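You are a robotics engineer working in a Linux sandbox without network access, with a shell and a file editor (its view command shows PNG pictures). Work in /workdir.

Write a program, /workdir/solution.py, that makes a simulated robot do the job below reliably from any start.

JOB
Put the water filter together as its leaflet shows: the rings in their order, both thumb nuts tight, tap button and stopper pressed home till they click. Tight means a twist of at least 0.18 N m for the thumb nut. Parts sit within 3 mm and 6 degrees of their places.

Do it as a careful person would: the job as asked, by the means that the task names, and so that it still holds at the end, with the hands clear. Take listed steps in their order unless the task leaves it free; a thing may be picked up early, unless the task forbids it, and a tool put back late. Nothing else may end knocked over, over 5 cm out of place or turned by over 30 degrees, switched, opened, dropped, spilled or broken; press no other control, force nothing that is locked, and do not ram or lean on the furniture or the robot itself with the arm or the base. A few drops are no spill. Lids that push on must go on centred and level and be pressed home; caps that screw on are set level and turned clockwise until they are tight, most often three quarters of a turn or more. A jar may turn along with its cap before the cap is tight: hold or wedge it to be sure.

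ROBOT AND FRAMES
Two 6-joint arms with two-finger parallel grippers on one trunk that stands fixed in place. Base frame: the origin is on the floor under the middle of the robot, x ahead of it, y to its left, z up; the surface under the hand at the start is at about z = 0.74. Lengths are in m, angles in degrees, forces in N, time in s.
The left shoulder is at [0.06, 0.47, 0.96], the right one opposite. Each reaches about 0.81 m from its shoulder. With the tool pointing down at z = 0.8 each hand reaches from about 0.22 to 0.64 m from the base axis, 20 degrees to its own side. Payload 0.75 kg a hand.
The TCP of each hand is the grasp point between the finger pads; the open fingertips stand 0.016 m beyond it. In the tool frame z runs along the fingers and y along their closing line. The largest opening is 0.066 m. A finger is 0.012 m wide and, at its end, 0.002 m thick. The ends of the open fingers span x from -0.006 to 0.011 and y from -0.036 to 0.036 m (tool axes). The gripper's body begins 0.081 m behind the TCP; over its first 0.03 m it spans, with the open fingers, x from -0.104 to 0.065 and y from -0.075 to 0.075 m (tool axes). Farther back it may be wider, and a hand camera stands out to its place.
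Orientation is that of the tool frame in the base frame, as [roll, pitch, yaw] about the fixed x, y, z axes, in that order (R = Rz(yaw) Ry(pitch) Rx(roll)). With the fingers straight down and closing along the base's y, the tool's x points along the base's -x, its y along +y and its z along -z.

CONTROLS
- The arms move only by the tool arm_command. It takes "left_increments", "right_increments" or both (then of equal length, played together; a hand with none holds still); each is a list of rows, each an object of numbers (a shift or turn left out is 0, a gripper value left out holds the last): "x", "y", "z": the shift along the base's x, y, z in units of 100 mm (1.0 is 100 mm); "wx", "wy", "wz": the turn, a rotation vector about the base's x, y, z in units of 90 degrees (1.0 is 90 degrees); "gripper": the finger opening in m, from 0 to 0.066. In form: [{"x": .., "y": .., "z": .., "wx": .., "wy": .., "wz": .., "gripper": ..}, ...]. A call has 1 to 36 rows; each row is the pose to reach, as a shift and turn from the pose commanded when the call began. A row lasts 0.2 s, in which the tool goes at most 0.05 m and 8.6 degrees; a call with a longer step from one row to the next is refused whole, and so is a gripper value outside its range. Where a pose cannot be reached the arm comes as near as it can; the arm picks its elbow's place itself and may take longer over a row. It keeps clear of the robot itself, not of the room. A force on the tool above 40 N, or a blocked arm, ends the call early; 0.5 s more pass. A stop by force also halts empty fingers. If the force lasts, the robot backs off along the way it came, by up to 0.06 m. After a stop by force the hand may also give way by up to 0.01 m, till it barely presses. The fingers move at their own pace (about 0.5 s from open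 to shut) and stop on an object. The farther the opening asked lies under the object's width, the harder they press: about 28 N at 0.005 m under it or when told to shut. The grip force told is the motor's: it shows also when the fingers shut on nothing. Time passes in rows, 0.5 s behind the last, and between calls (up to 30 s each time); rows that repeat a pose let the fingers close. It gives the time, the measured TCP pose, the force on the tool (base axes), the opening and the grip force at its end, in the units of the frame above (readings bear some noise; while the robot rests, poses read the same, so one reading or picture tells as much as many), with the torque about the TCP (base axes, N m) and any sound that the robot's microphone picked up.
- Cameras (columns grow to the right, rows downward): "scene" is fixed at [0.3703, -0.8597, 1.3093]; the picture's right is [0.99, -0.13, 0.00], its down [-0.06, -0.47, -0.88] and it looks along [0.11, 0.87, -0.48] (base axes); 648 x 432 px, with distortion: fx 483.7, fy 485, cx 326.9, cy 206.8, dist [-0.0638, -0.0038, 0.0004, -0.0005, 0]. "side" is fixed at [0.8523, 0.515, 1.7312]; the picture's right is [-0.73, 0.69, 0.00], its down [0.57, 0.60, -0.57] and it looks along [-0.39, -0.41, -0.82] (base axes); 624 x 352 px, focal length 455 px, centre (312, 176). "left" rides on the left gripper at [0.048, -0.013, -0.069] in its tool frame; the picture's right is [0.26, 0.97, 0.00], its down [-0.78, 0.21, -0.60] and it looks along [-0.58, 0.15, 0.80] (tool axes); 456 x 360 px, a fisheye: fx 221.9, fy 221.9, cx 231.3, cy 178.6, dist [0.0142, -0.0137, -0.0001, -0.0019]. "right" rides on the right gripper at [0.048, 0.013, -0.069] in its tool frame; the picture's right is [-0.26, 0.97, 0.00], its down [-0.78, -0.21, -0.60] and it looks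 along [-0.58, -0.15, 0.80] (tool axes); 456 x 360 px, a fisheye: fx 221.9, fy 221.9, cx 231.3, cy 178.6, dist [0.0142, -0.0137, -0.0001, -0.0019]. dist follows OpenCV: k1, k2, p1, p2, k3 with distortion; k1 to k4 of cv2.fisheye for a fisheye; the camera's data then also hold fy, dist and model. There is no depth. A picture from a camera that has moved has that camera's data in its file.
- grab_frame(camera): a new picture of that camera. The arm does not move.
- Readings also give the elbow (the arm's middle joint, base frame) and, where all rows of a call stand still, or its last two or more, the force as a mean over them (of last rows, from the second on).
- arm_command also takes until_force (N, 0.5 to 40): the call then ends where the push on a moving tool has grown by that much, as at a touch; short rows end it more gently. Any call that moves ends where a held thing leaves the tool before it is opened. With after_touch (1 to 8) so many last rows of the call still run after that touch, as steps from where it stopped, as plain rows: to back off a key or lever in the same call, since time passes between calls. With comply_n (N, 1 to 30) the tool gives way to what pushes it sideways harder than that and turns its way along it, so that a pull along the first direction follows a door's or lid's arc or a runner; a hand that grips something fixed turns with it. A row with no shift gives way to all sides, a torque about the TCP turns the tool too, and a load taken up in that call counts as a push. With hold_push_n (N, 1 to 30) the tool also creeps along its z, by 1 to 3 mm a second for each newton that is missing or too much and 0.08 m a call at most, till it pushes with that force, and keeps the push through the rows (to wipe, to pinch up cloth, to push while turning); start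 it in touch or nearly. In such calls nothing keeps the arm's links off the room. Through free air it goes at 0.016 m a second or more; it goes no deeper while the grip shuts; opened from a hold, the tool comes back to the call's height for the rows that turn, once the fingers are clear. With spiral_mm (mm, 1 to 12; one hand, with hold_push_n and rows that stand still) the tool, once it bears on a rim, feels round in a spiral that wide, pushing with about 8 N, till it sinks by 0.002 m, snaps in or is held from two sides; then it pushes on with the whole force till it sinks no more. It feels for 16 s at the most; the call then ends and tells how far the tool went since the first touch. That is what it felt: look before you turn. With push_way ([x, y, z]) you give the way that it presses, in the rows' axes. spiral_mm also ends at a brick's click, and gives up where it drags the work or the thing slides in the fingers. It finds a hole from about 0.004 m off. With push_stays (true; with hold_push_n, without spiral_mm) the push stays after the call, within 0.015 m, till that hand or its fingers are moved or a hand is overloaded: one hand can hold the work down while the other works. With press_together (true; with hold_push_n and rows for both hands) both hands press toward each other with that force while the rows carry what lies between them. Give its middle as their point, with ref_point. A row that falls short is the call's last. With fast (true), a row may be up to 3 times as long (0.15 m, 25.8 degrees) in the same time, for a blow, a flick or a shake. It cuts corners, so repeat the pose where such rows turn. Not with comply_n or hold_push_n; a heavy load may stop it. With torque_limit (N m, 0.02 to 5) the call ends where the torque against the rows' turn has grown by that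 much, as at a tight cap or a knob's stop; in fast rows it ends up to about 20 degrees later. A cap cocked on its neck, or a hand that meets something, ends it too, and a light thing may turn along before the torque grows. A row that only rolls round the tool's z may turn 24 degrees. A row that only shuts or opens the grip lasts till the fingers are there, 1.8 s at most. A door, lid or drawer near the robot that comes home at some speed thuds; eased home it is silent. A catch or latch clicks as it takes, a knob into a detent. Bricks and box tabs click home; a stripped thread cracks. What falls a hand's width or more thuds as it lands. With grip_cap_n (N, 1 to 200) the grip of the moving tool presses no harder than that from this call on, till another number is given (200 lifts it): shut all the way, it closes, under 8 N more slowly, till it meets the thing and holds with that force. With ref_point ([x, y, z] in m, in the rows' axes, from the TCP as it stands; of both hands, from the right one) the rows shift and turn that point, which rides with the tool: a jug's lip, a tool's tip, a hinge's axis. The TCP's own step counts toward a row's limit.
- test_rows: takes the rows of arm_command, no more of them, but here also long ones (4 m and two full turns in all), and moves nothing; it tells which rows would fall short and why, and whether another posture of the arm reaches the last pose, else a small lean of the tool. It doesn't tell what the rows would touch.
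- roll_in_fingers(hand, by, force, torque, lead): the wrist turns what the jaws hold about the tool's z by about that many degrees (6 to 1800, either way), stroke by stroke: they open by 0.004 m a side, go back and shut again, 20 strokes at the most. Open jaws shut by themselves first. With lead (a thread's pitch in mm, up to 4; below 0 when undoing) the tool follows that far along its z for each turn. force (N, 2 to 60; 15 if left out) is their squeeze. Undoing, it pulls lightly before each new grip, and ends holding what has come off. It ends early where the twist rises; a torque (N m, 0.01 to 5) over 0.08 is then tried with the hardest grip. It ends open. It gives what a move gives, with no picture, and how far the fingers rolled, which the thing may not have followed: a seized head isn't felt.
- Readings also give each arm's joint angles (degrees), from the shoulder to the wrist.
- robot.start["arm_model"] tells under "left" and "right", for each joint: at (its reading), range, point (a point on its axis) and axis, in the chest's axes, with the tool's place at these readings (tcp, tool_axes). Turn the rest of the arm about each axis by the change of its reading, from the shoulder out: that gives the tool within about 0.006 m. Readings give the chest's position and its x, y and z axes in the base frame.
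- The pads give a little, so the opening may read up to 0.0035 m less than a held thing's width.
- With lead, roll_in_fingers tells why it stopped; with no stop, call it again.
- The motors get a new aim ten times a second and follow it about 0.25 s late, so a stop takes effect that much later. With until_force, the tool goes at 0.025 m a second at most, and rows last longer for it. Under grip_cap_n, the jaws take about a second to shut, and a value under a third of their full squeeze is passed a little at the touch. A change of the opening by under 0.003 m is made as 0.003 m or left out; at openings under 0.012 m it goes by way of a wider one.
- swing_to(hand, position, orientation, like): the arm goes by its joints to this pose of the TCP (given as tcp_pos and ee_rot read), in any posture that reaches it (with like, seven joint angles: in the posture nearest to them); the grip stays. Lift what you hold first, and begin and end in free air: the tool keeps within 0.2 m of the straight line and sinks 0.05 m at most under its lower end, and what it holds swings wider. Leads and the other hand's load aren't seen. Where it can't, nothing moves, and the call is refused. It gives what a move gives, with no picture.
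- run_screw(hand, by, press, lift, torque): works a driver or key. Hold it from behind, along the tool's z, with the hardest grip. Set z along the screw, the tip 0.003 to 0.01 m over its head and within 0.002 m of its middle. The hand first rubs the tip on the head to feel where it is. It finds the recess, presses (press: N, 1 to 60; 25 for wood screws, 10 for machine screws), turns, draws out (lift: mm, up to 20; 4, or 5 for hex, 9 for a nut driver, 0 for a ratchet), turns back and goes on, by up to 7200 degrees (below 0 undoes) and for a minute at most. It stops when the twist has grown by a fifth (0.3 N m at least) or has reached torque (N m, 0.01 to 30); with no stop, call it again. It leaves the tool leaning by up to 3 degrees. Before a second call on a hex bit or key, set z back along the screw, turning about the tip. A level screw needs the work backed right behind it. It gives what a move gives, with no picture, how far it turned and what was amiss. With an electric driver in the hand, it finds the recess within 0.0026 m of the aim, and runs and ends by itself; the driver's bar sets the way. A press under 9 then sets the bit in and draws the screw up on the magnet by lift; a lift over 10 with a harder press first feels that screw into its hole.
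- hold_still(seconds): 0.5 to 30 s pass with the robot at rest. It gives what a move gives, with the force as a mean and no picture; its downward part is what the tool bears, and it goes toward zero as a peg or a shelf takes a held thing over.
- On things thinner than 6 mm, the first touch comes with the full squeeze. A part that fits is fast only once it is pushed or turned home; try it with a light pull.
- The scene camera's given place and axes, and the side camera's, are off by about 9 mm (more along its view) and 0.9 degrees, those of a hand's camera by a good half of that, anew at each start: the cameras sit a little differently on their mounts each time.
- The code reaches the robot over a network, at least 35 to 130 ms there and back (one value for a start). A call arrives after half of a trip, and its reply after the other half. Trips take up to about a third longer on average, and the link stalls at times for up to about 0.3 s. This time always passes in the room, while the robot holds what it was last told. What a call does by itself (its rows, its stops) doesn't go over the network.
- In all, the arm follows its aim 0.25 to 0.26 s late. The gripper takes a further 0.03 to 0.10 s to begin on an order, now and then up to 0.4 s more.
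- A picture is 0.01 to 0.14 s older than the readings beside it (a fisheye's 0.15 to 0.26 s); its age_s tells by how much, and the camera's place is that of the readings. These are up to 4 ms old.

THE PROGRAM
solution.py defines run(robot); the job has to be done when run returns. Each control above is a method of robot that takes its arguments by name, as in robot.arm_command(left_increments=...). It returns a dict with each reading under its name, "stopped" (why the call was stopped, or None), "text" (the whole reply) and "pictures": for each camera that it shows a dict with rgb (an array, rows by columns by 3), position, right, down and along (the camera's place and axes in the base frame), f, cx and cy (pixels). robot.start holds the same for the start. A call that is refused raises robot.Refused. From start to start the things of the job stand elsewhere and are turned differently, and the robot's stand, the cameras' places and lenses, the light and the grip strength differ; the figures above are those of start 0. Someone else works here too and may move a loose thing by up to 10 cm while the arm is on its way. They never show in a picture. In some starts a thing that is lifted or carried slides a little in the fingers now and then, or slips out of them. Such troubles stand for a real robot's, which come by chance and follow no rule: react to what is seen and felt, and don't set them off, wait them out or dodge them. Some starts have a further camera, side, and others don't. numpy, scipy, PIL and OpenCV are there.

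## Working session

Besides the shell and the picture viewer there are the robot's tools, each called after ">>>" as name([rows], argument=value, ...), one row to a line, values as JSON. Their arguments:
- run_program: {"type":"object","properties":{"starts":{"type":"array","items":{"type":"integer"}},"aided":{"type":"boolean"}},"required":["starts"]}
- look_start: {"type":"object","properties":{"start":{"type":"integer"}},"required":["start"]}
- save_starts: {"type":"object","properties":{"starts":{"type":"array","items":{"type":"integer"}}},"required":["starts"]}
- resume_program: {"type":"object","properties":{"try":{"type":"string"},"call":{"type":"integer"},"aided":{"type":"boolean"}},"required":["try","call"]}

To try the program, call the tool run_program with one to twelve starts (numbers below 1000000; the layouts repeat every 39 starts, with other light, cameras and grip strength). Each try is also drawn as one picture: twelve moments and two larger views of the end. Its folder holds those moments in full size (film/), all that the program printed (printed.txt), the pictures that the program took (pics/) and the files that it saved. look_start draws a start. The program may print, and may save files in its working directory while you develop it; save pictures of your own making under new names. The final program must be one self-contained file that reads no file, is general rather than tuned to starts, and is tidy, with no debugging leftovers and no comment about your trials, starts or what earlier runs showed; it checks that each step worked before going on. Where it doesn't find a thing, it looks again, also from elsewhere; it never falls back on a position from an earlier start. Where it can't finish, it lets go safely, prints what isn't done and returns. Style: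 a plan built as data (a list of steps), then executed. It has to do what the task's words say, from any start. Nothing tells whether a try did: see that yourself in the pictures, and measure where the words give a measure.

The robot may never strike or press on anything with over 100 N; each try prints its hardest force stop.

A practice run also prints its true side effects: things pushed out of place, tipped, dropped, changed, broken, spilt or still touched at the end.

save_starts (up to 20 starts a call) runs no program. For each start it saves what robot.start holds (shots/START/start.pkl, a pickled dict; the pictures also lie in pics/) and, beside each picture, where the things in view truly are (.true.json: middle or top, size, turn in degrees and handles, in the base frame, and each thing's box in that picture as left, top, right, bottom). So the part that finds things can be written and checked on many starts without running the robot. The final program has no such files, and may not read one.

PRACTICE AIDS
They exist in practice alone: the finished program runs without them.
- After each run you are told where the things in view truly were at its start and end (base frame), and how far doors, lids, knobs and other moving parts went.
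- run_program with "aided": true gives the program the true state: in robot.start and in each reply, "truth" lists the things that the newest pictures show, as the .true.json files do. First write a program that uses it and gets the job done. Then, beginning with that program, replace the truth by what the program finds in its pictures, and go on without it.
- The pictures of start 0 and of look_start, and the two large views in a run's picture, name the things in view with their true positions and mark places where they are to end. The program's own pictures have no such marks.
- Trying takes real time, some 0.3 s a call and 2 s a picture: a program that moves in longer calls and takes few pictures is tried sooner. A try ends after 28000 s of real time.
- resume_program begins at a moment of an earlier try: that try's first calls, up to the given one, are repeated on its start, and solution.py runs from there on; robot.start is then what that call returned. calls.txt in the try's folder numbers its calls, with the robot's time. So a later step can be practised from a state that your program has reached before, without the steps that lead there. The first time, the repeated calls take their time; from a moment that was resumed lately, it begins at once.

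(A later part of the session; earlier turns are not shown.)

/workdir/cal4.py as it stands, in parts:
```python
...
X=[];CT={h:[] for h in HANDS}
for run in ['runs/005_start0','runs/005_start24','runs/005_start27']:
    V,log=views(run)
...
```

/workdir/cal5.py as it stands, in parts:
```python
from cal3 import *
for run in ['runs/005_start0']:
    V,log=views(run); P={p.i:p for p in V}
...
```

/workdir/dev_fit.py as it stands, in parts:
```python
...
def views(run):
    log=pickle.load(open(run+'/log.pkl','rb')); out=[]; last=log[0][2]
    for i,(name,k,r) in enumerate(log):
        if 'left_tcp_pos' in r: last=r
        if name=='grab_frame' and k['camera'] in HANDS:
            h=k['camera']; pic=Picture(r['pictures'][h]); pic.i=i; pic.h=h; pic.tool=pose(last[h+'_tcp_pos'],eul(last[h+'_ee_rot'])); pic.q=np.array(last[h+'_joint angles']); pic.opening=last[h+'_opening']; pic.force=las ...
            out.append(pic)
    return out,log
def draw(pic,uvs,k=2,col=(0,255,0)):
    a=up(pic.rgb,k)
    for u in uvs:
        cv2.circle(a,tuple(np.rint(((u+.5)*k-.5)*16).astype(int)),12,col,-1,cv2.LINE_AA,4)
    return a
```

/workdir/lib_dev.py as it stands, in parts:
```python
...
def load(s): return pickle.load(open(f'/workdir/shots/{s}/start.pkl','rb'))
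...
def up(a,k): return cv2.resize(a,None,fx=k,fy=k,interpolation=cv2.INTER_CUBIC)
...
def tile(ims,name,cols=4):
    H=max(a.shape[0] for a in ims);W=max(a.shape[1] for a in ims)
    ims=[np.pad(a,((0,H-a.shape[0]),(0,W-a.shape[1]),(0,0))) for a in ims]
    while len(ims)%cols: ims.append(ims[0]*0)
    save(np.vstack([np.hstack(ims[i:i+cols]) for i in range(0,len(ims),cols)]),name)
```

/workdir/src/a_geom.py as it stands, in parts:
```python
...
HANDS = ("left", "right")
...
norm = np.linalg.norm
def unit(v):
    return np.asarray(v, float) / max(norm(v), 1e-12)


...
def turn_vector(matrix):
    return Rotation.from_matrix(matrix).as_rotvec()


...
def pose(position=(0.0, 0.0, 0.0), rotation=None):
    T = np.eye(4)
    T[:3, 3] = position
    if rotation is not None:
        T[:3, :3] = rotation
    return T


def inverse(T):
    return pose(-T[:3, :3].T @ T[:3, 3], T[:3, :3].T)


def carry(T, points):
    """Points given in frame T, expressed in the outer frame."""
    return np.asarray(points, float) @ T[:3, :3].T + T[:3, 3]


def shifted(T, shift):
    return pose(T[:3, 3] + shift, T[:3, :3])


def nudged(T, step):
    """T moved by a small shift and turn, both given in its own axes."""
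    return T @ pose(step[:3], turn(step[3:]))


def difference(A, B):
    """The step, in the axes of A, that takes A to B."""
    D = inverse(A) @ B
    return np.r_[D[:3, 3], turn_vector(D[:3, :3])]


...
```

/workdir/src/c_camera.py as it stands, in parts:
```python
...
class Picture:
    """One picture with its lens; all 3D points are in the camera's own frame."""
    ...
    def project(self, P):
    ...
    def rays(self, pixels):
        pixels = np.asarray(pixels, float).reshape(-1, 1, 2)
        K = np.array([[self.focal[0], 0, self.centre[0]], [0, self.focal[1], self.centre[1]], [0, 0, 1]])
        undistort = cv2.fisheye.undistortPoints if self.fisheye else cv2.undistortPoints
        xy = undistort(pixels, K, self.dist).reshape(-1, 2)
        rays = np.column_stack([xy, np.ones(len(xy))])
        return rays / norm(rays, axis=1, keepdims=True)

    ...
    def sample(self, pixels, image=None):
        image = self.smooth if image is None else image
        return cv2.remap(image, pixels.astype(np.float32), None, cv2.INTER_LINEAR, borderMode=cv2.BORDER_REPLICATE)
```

View /workdir/v/a.png

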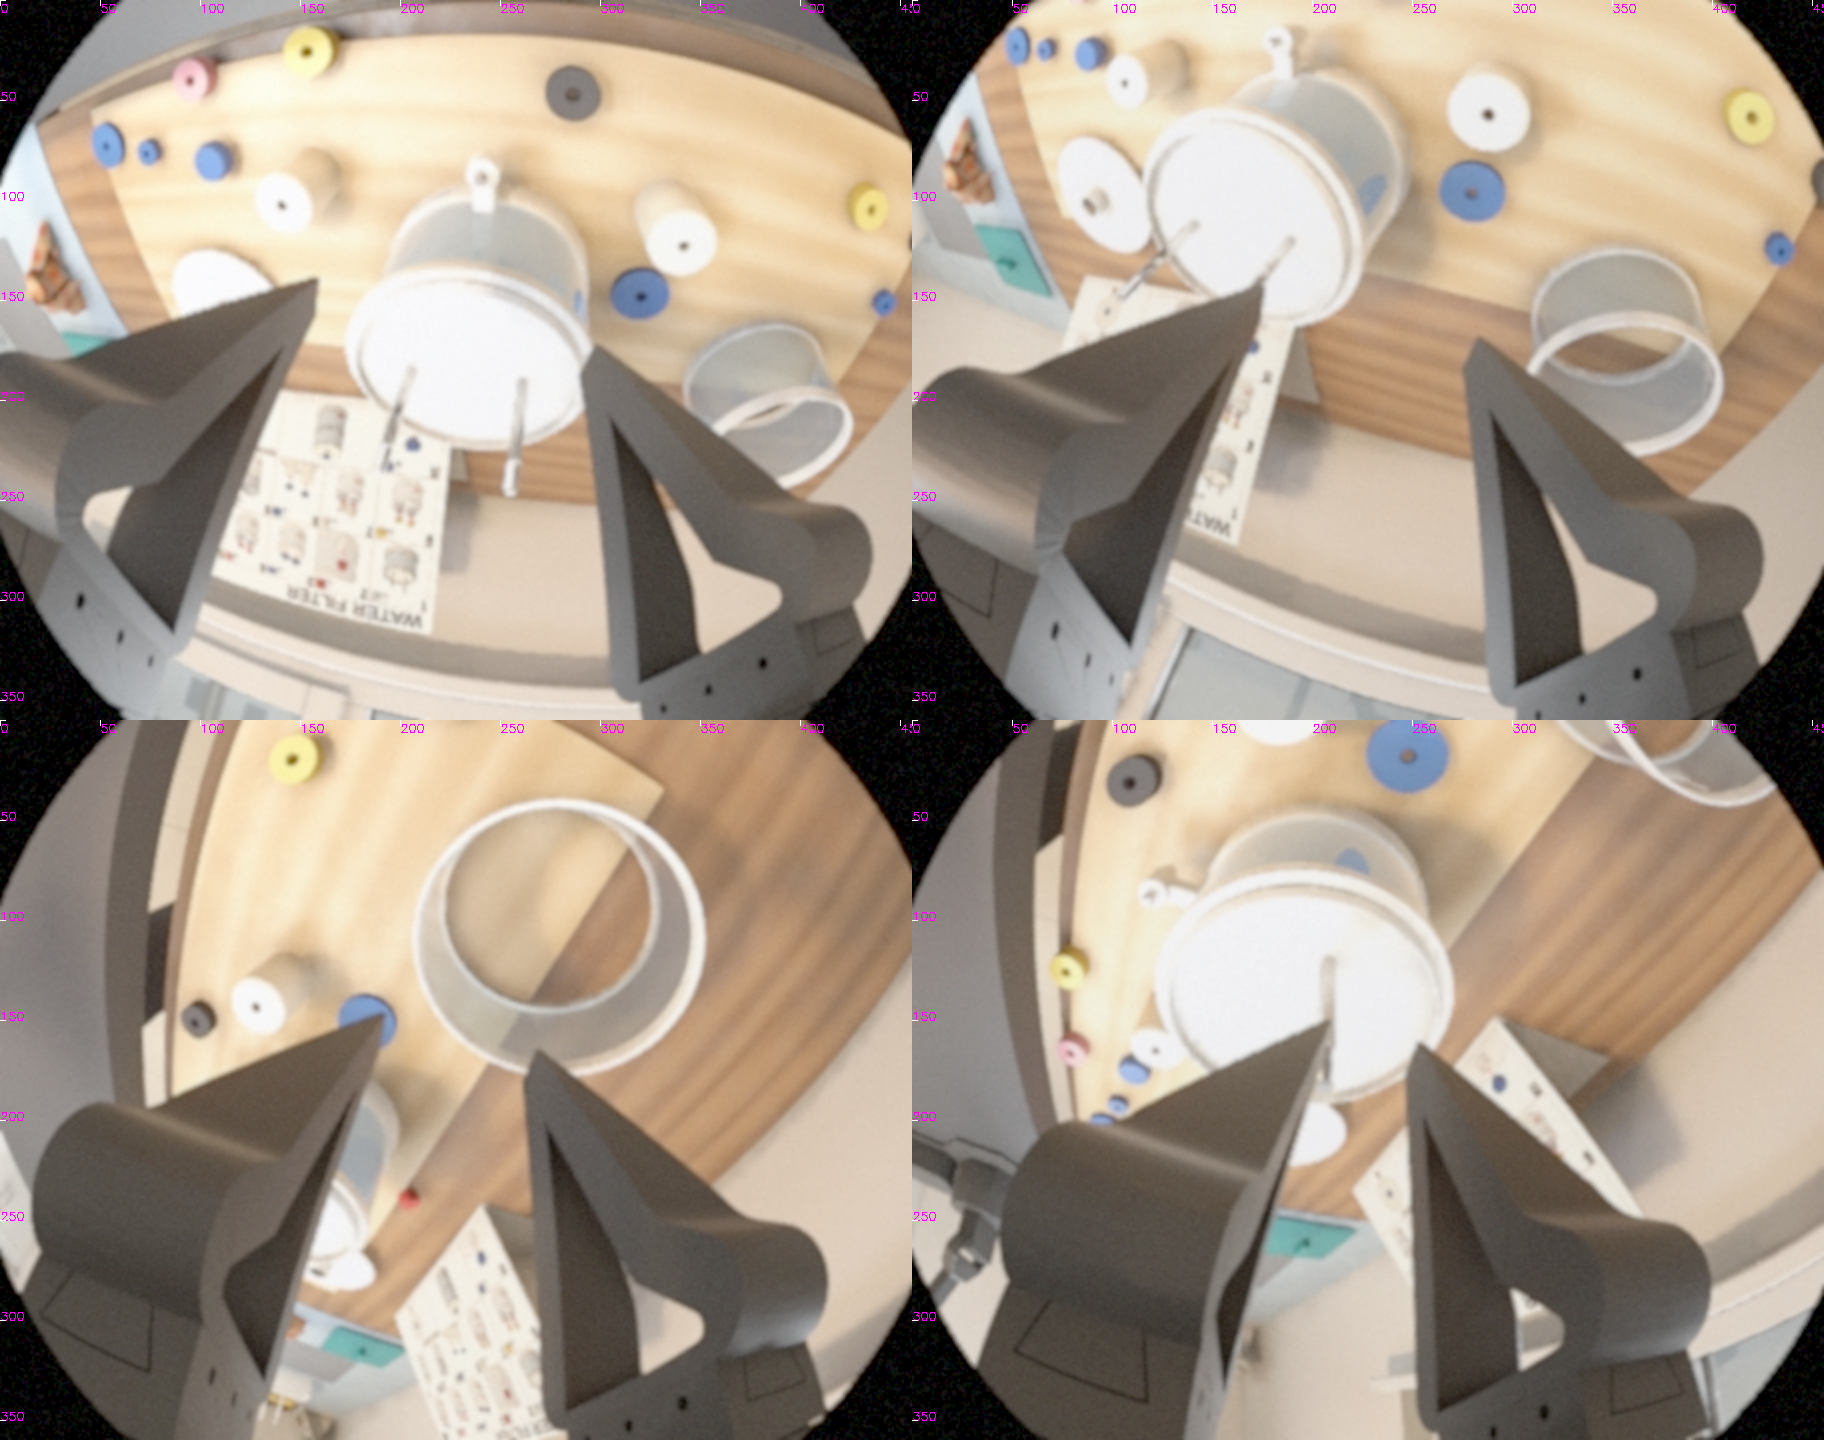

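```bash
cd /workdir && cat > fing1.py <<'EOF'
from dev_fit import *
out={}
for run in ('005_start0','005_start24','005_start27'):
    V,log=views('runs/'+run)
    for h in HANDS:
        for o in (66,50,35,20):
            vs=[v for v in V if v.h==h and abs(v.opening*1e3-o)<3]
            a=np.median([v.rgb for v in vs],0).astype(np.uint8)
            d=dict(log[vs[0].i][2]['pictures'][h]); d['rgb']=a
            out[run,h,o]=(d,np.mean([v.opening for v in vs]),inverse(vs[0].tool)@vs[0].read_pose)
        print(run,h,[out[run,h,o][1].round(4) for o in (66,50,35,20)],out[run,h,66][2][:3,3]*1e3,np.degrees(turn_vector(out[run,h,66][2][:3,:3])),d['cx'],d['cy'])
pickle.dump(out,open('fing.pkl','wb'))
def g(a,x0,y0,w,hh,k):
    a=(255*(a/255.)**0.55).astype(np.uint8); a=up(a[y0:y0+hh,x0:x0+w],k)
    for x in range(0,w,20): cv2.putText(a,str(x+x0),(k*x,12),0,0.4,(255,0,255),1); a[::8,k*x]=(255,0,255)
    for y in range(0,hh,20): cv2.putText(a,str(y+y0),(0,k*y),0,0.4,(255,0,255),1); a[k*y,::8]=(255,0,255)
    return a
tile([g(out['005_start0','left',o][0]['rgb'],0,100,456,260,2) for o in (66,50,35,20)]+[g(out['005_start0','left',66][0]['rgb'],120,100,220,100,4),g(out['005_start0','left',20][0]['rgb'],120,100,220,100,4)],'a',2)
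EOF
python fing1.py
```

```text
005_start0 left [np.float64(0.0657), np.float64(0.0498), np.float64(0.0348), np.float64(0.0199)] [ 47.04 -11.88 -69.91] [-31.2  -23.91  72.54] 231.3 178.6
005_start0 right [np.float64(0.0658), np.float64(0.0498), np.float64(0.0348), np.float64(0.0198)] [ 48.02  12.05 -69.99] [-25.68 -33.56 100.89] 231.3 178.6
005_start24 left [np.float64(0.0659), np.float64(0.05), np.float64(0.0349), np.float64(0.0201)] [ 48.9  -12.48 -70.01] [-31.12 -23.98  72.41] 231.3 178.6
005_start24 right [np.float64(0.0656), np.float64(0.0498), np.float64(0.0347), np.float64(0.0195)] [ 47.96  12.51 -70.04] [-25.74 -33.36 100.81] 231.3 178.6
005_start27 left [np.float64(0.0659), np.float64(0.0498), np.float64(0.035), np.float64(0.0198)] [ 47.13 -13.98 -69.9 ] [-31.2  -24.06  72.46] 231.3 178.6
005_start27 right [np.float64(0.066), np.float64(0.0499), np.float64(0.035), np.float64(0.0198)] [ 47.69  12.61 -70.21] [-25.72 -33.41 100.76] 231.3 178.6
```

View /workdir/v/a.png

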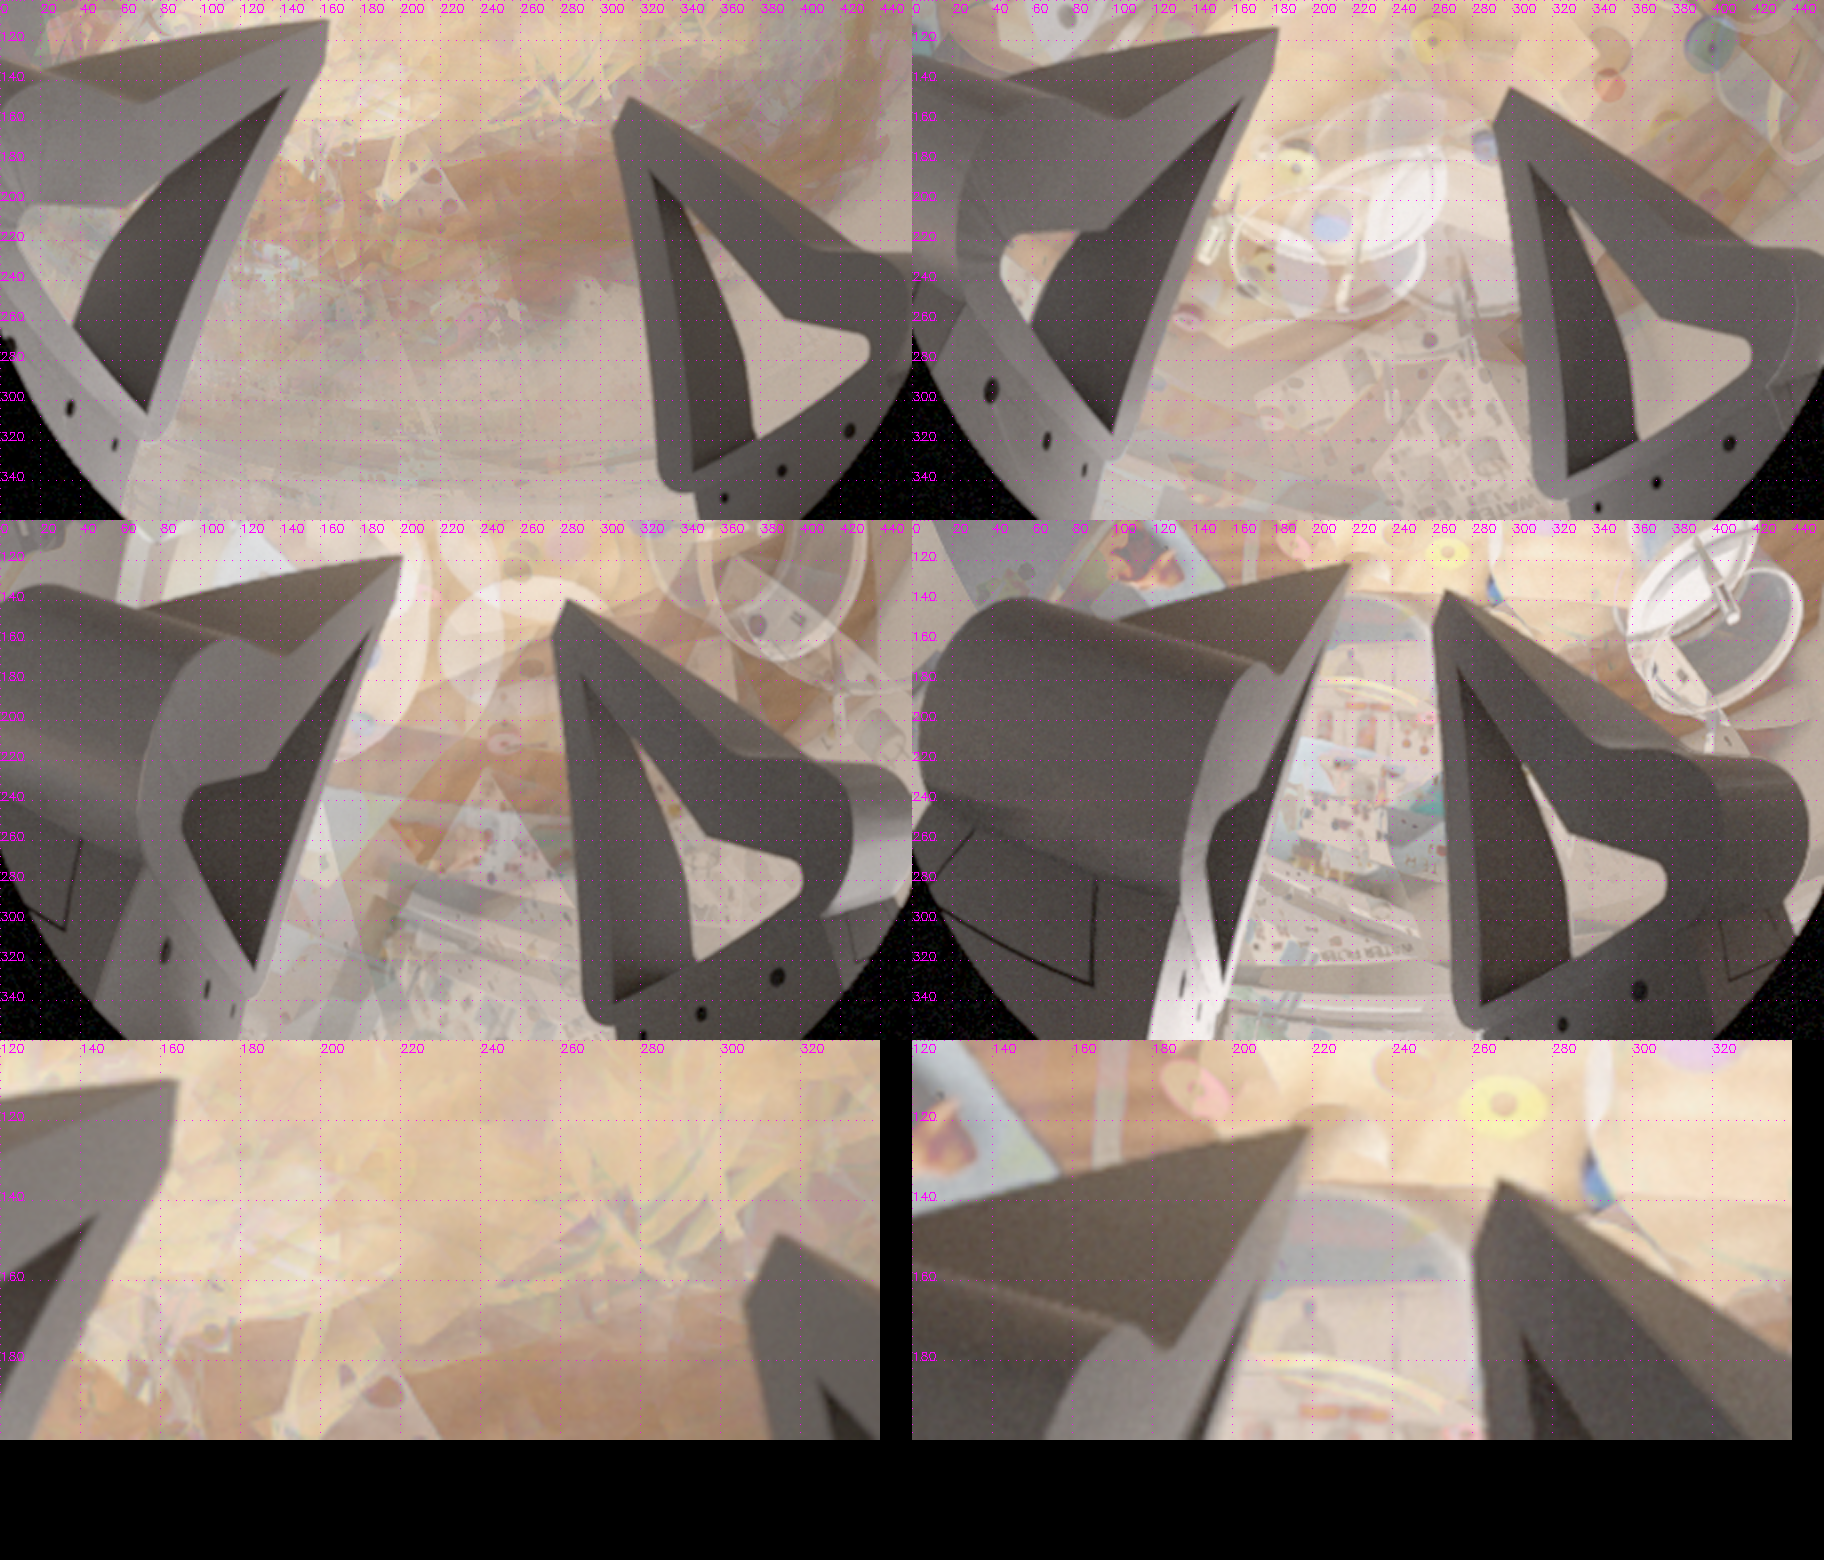

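```bash
cd /workdir && cat > fing2.py <<'EOF'
from dev_fit import *
D=pickle.load(open('fing.pkl','rb'))
O=(66,50,35,20)
obs={('A',-1):[(163.8,109.8),(183.3,113.8),(201.3,117.3),(219,121.5)],('B',-1):[(161.5,132),(181,136),(199,140)],('C',-1):[(80,319),(104,329),(129,337)],('D',-1):[(72,152),(107,160),(143,169),(184,177)],('H',-1):[(145,143),(166,148),(186,153)],
('A',1):[(314.3,148.5),(299,143.5),(284,139.5),(267,134.5)],('B',1):[(306,166),(291,162),(275.5,158),(260.5,154)],('C',1):[(331,343),(313,346),(293,350),(272,352)],('D',1):[(405,224),(388,221),(367,218),(344,214)],('H',1):[(325,184),(308,180),(290,177),(273,173)],
('K',-1):[(75,307),(101,317),(127,326),(156,333)],('K',1):[(346,335),(328,338),(307,341),(284,343)],('L',1):[(393,259),(374,258),(353,258),(328,256)],('L',-1):[(60,204),(96,215),(134,226),(174,235)],('M',1):[(435,275),(419,277),(401,280),(377,282)],
('S',-1):[(35,304),(40,294),(82,315)][:1],('S',1):[(425,315),(409,321),(388,328),(363,335)]}
names='ABCDHKLMS'
pic=Picture(D['005_start0','left',66][0]); M0=D['005_start0','left',66][2]
def res(x):
    M=nudged(M0,x[:6]); V=x[6:].reshape(-1,3); r=[]
    for (n,s),us in obs.items():
        for o,u in zip(O,us):
            p=V[names.index(n)]; p=np.array([p[0],s*(p[1]+D['005_start0','left',o][1]/2),p[2]])
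            r+=list(pic.project(carry(inverse(M),p))-u)
    return np.r_[r,x[3:6]/0.01,(V[0,2]-0.016)*1e4,(V[1,0]+V[0,0])*1e4]
x=least_squares(res,np.r_[np.zeros(6),np.tile([0,0,-0.01],len(names))],loss='soft_l1',x_scale=1e-3); print(np.abs(x.fun).round(1)); x=x.x
print(nudged(M0,x[:6])[:3,3]*1e3,np.degrees(x[3:6])); 
for n,v in zip(names,x[6:].reshape(-1,3)): print(n,v*1e3)
EOF
python fing2.py
```

```text
[ 0.6  0.5  0.   0.4  0.1  0.1  0.1  0.3  0.8  0.8  0.   0.7  0.3  0.6  0.5  1.5  0.6  0.1  0.1  0.9  1.9  0.   1.8  0.4  0.3  0.2  0.6  1.5  0.7  0.1  0.   0.4  0.8  0.7  0.2  0.2  0.1  0.4  0.2
  0.2  0.8  0.2  0.2  0.8  0.1  0.6  0.1  0.5  0.9  0.3  0.4  1.3  0.2  1.1  1.2  0.8  1.8  1.2  2.3  0.3  1.7  0.4  0.5  1.1  0.7  1.6  1.   1.4  0.4  1.2  0.8  0.   0.1  0.4  1.3  1.4  0.6  1.3
  0.6  0.4  0.2  0.   0.9  0.6  1.3  0.5  0.3  1.   1.5  1.1  1.4  0.2  0.3  0.9  1.7  0.2  3.3  0.8  3.3  0.5  1.3  0.1  0.   1.   0.3  0.8  0.6  0.4  0.5  0.2  0.2  0.2  0.2  0.2  0.6  6.9  3.6
  2.3  0.6  0.1  3.   1.6 12.2  3.7  0.   1.2  1.3  0.   0. ]
[ 38.13 -15.27 -68.25] [-0.02  0.66 -0.75]
A [ 4.17  0.6  16.  ]
B [-4.17 -0.53 12.76]
C [-31.45   8.39 -56.83]
D [ 14.37   6.89 -38.01]
H [-2.13  2.21 -2.48]
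K [-22.16   7.8  -55.78]
L [  5.84   6.84 -43.65]
M [ 16.16   4.84 -56.26]
S [ 14.89  -2.81 -64.23]
```

```bash
cd /workdir && cat > fing3.py <<'EOF'
from dev_fit import *
D=pickle.load(open('fing.pkl','rb'))
# lines: outer edge (A2->O), tip (A->B), far inner edge (B->C)
V0=np.array([[4.2,2,16],[20,25,-35],[4.2,0,16],[-4.2,0,12.8],[-31.4,8.4,-56.8]])*1e-3
def pts(V,o):
    P=[];Q=[];S=[]
    for s in (-1,1):
        for a,b,t in ((0,1,np.linspace(.05,.6,14)),(2,3,np.linspace(.2,.8,6)),(3,4,np.linspace(.03,.8,22))):
            p=V[a]+t[:,None]*(V[b]-V[a]); q=p+1e-3*(V[b]-V[a])
            f=lambda p:(p+[0,o/2,0])*[1,s,1]
            P.append(f(p));Q.append(f(q));S.append(np.full(len(t),s*(1 if a else -1)))
    return np.vstack(P),np.vstack(Q),np.concatenate(S)
def proj(pic,M,V,o):
    P,Q,S=pts(V,o); u=pic.project(carry(inverse(M),P)); t=pic.project(carry(inverse(M),Q))-u; t/=norm(t,axis=1)[:,None]
    return u,t[:,::-1]*[-1,1]*S[:,None]
def coarse(pic,M0,V,o,sel=slice(None)):
    g=np.log(pic.smooth.mean(2)+15); best=(-1e9,)
    for step,R,d in ((0.002,0.016,3),(0.0007,0.0021,1.2)):
        ax=np.arange(-R,R+1e-9,step); G=np.stack(np.meshgrid(ax,ax,ax),-1).reshape(-1,3)
        P,Q,S=pts(V,o); _,n=proj(pic,M0,V,o); P=P[sel];n=n[sel]
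        u=pic.project((P[None]-M0[:3,3]-G[:,None])@M0[:3,:3])
        sc=np.clip(pic.sample(u+d*n,g)-pic.sample(u-d*n,g),-0.2,0.6).mean(1)
        M0=shifted(M0,G[sc.argmax()])
    return M0,sc.max()
def find(pic,u,n,w):
    s=np.arange(-w,w+.01,.25); g=pic.smooth.mean(2); pr=pic.sample(u[:,None]+n[:,None]*s[:,None],g); gr=pr[:,4:]-pr[:,:-4]; gr=gr[:,1:-1]*2+gr[:,2:]+gr[:,:-2]; s=s[3:-3]
    i=np.clip(gr.argmax(1),1,len(s)-2);k=np.arange(len(u)); l,m,r=gr[k,i-1],gr[k,i],gr[k,i+1]
    return u+n*(s[i]+.25*np.clip(.5*(l-r)/(l-2*m+r-1e-9),-1,1))[:,None],np.clip(m/4/15,0,1)
if __name__=='__main__':
    keys=sorted(set(k[:2] for k in D)); pics={k:Picture(D[k][0]) for k in D}; NOM={'left':pose([0.0476,-0.0127,-0.0701],D['005_start0','left',66][2][:3,:3]),'right':pose([0.0476,0.0127,-0.0701],D['005_start0','right',66][2][:3,:3])}
    # outer edge by hand
    pic=pics['005_start0','left',66]; M=nudged(NOM['left'],np.r_[0,0,0,np.radians([0,.66,-.75])]); M[:3,3]=[.0381,-.0153,-.0683]
    man=[(-1,66,(22,134)),(-1,50,(46,139)),(-1,35,(68,144)),(-1,20,(104,150)),(1,66,(428,226)),(1,50,(420,223)),(1,35,(412,221))]
    def r(x):
        V=V0.copy();V[1,:2]=x; out=[]
        for s,o,u in man:
            c=carry(inverse(M),(V[:2]+[0,o/2e3,0])*[1,s,1]); out.append(pic.rays(u)[0]@unit(np.cross(*c)))
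        return out
    x=least_squares(r,V0[1,:2]); print(x.x,x.fun*222); V0[1,:2]=x.x
    Ms={k:coarse(pics[k+(66,)],NOM[k[1]],V0,.066)[0] for k in keys}
    def unpack(x):
        V=V0+np.r_[x[:15]].reshape(5,3); return V,{k:nudged(Ms[k],x[15+6*i:21+6*i]) for i,k in enumerate(keys)}
    x=np.zeros(15+36)
    for w in (6,4,3,2.5,2.5):
        V,MM=unpack(x); T={}
        for k in D:
            u,n=proj(pics[k],MM[k[:2]],V,D[k][1]); T[k]=find(pics[k],u,n,w)
        def res(x):
            V,MM=unpack(x); r=[]
            for k in D:
                u,n=proj(pics[k],MM[k[:2]],V,D[k][1]); r.append(((u-T[k][0])*n).sum(1)*T[k][1])
            return np.r_[np.concatenate(r),x[:15]/0.003,x[[2,5,8,14]]/1e-4,(V[2,1]-V[3,1])/3e-4,x[15:].reshape(6,6)[:,3:].ravel()/0.01]
        s=least_squares(res,x,loss='cauchy',f_scale=0.7,x_scale=1e-3); x=s.x; print(w,np.median(abs(s.fun)))
    V,MM=unpack(x); print(V*1e3)
    for k in keys: print(k,(MM[k][:3,3]-NOM[k[1]][:3,3])*1e3,np.degrees(difference(NOM[k[1]],MM[k])[3:]))
    tile([draw(pics[k],proj(pics[k],MM[k[:2]],V,D[k][1])[0],1) for k in D if k[2] in(66,20)],'a',4)
    E=[]
    for i in range(39):
        st=load(i)
        for h in HANDS:
            pic=Picture(st['pictures'][h]); M,sc=coarse(pic,NOM[h],V,st[h+'_opening']); E.append(np.r_[(M[:3,3]-NOM[h][:3,3])*1e3,sc])
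    E=np.array(E); print(E[::2].mean(0),E[1::2].mean(0),E.std(0),E.min(0),E.max(0))
    pickle.dump((V,MM,NOM),open('fing3.pkl','wb'))
EOF
python fing3.py
```

```text
[0.01 0.02] [-1.51 -1.57  0.47  0.49  1.31 -0.75 -2.7 ]
6 0.23611487197727182
4 0.18943224475161677
3 0.17155586445045698
2.5 0.15530246430788996
2.5 0.15938326317533458
[[  4.65   1.84  16.  ]
 [ 15.12  23.8  -35.  ]
 [  4.04   0.17  16.  ]
 [ -4.97  -0.03  15.48]
 [-31.33   7.57 -56.8 ]]
('005_start0', 'left') [-8.59 -0.85  1.96] [-0.1  -0.37 -0.44]
('005_start0', 'right') [-5.38 -2.98  7.42] [-0.02  0.53 -0.69]
('005_start24', 'left') [ 0.47 -5.09 -6.04] [ 0.08  0.32 -0.39]
('005_start24', 'right') [ 0.65  1.66 -8.96] [ 0.07  0.3  -0.32]
('005_start27', 'left') [ 5.61 -1.2  -0.14] [ 0.27  0.62 -0.38]
('005_start27', 'right') [-3.72 -2.17 -1.79] [-0.1   0.03  0.27]
[-3.13 -0.06 -0.11  0.51] [-3.07  0.36  0.76  0.53] [4.28 3.29 5.35 0.05] [-14.    -7.3  -12.6    0.38] [ 8.   10.7  12.    0.59]
```

View /workdir/v/a.png

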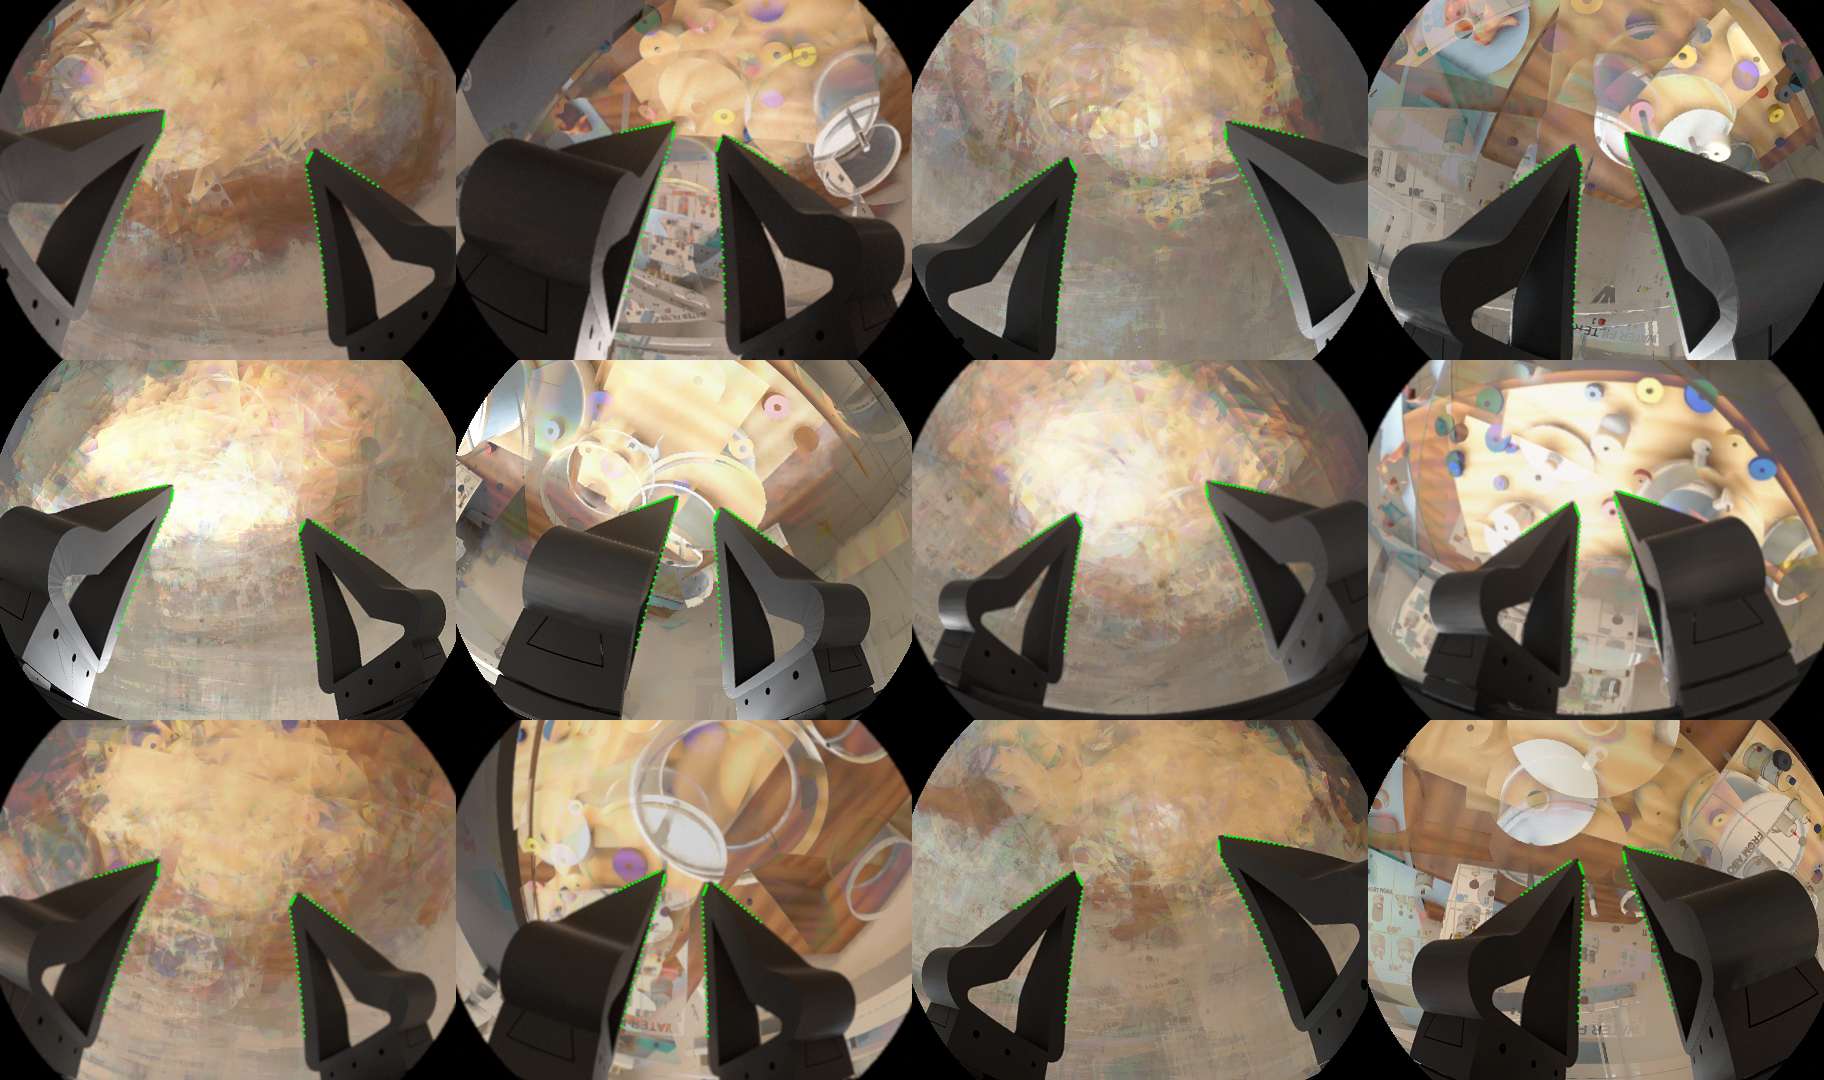

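```bash
cd /workdir
python -c "
import json
t=json.load(open('shots/3/pics/000_left.true.json')); print({k:(v if k!='things' else v[:2]) for k,v in t.items()})
"
cat > col1.py <<'EOF'
from lib_dev import *
rows={}
for i in range(39):
    st=load(i)
    for c in ('left','right','scene'):
        a=st['pictures'][c]['rgb']
        for o in json.load(open(f'shots/{i}/pics/000_{c}.true.json'))['things']:
            if o['name'] in ('filter base','upper tank','tank lid') or 'box' not in o: continue
            l,t,r,b=o['box']; 
            if l<5 or t<5 or r>a.shape[1]-5 or b>a.shape[0]-5: continue
            m=max(r-l,b-t)*0.8; x,y=(l+r)/2,(t+b)/2
            p=cv2.getRectSubPix(a,(int(2*m),int(2*m)),(x,y)); rows.setdefault((o['name'],c=='scene'),[]).append(cv2.resize(p,(44,44),interpolation=cv2.INTER_AREA))
ims=[]
for k in sorted(rows):
    v=rows[k]; n=80 if not k[1] else 40; v=v[::max(1,len(v)//n)][:n]; v+=[v[0]*0]*(n-len(v)); ims+=v
tile(ims,'a',40)
EOF
python col1.py
```

```text
{'time_s': 0.0, 'things': [{'name': 'filter base', 'centre': [0.416, -0.027, 0.861], 'size': [0.176, 0.215, 0.219], 'yaw': -88.0, 'tilt': 0, 'foot_top_z': [0.752, 0.971], 'box': [45, 17, 190, 180]}, {'name': 'rubber seat', 'centre': [0.468, 0.116, 0.756], 'size': [0.056, 0.056, 0.009], 'yaw': 79.0, 'tilt': 0, 'foot_top_z': [0.752, 0.761], 'box': [191, 116, 222, 146]}]}
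```

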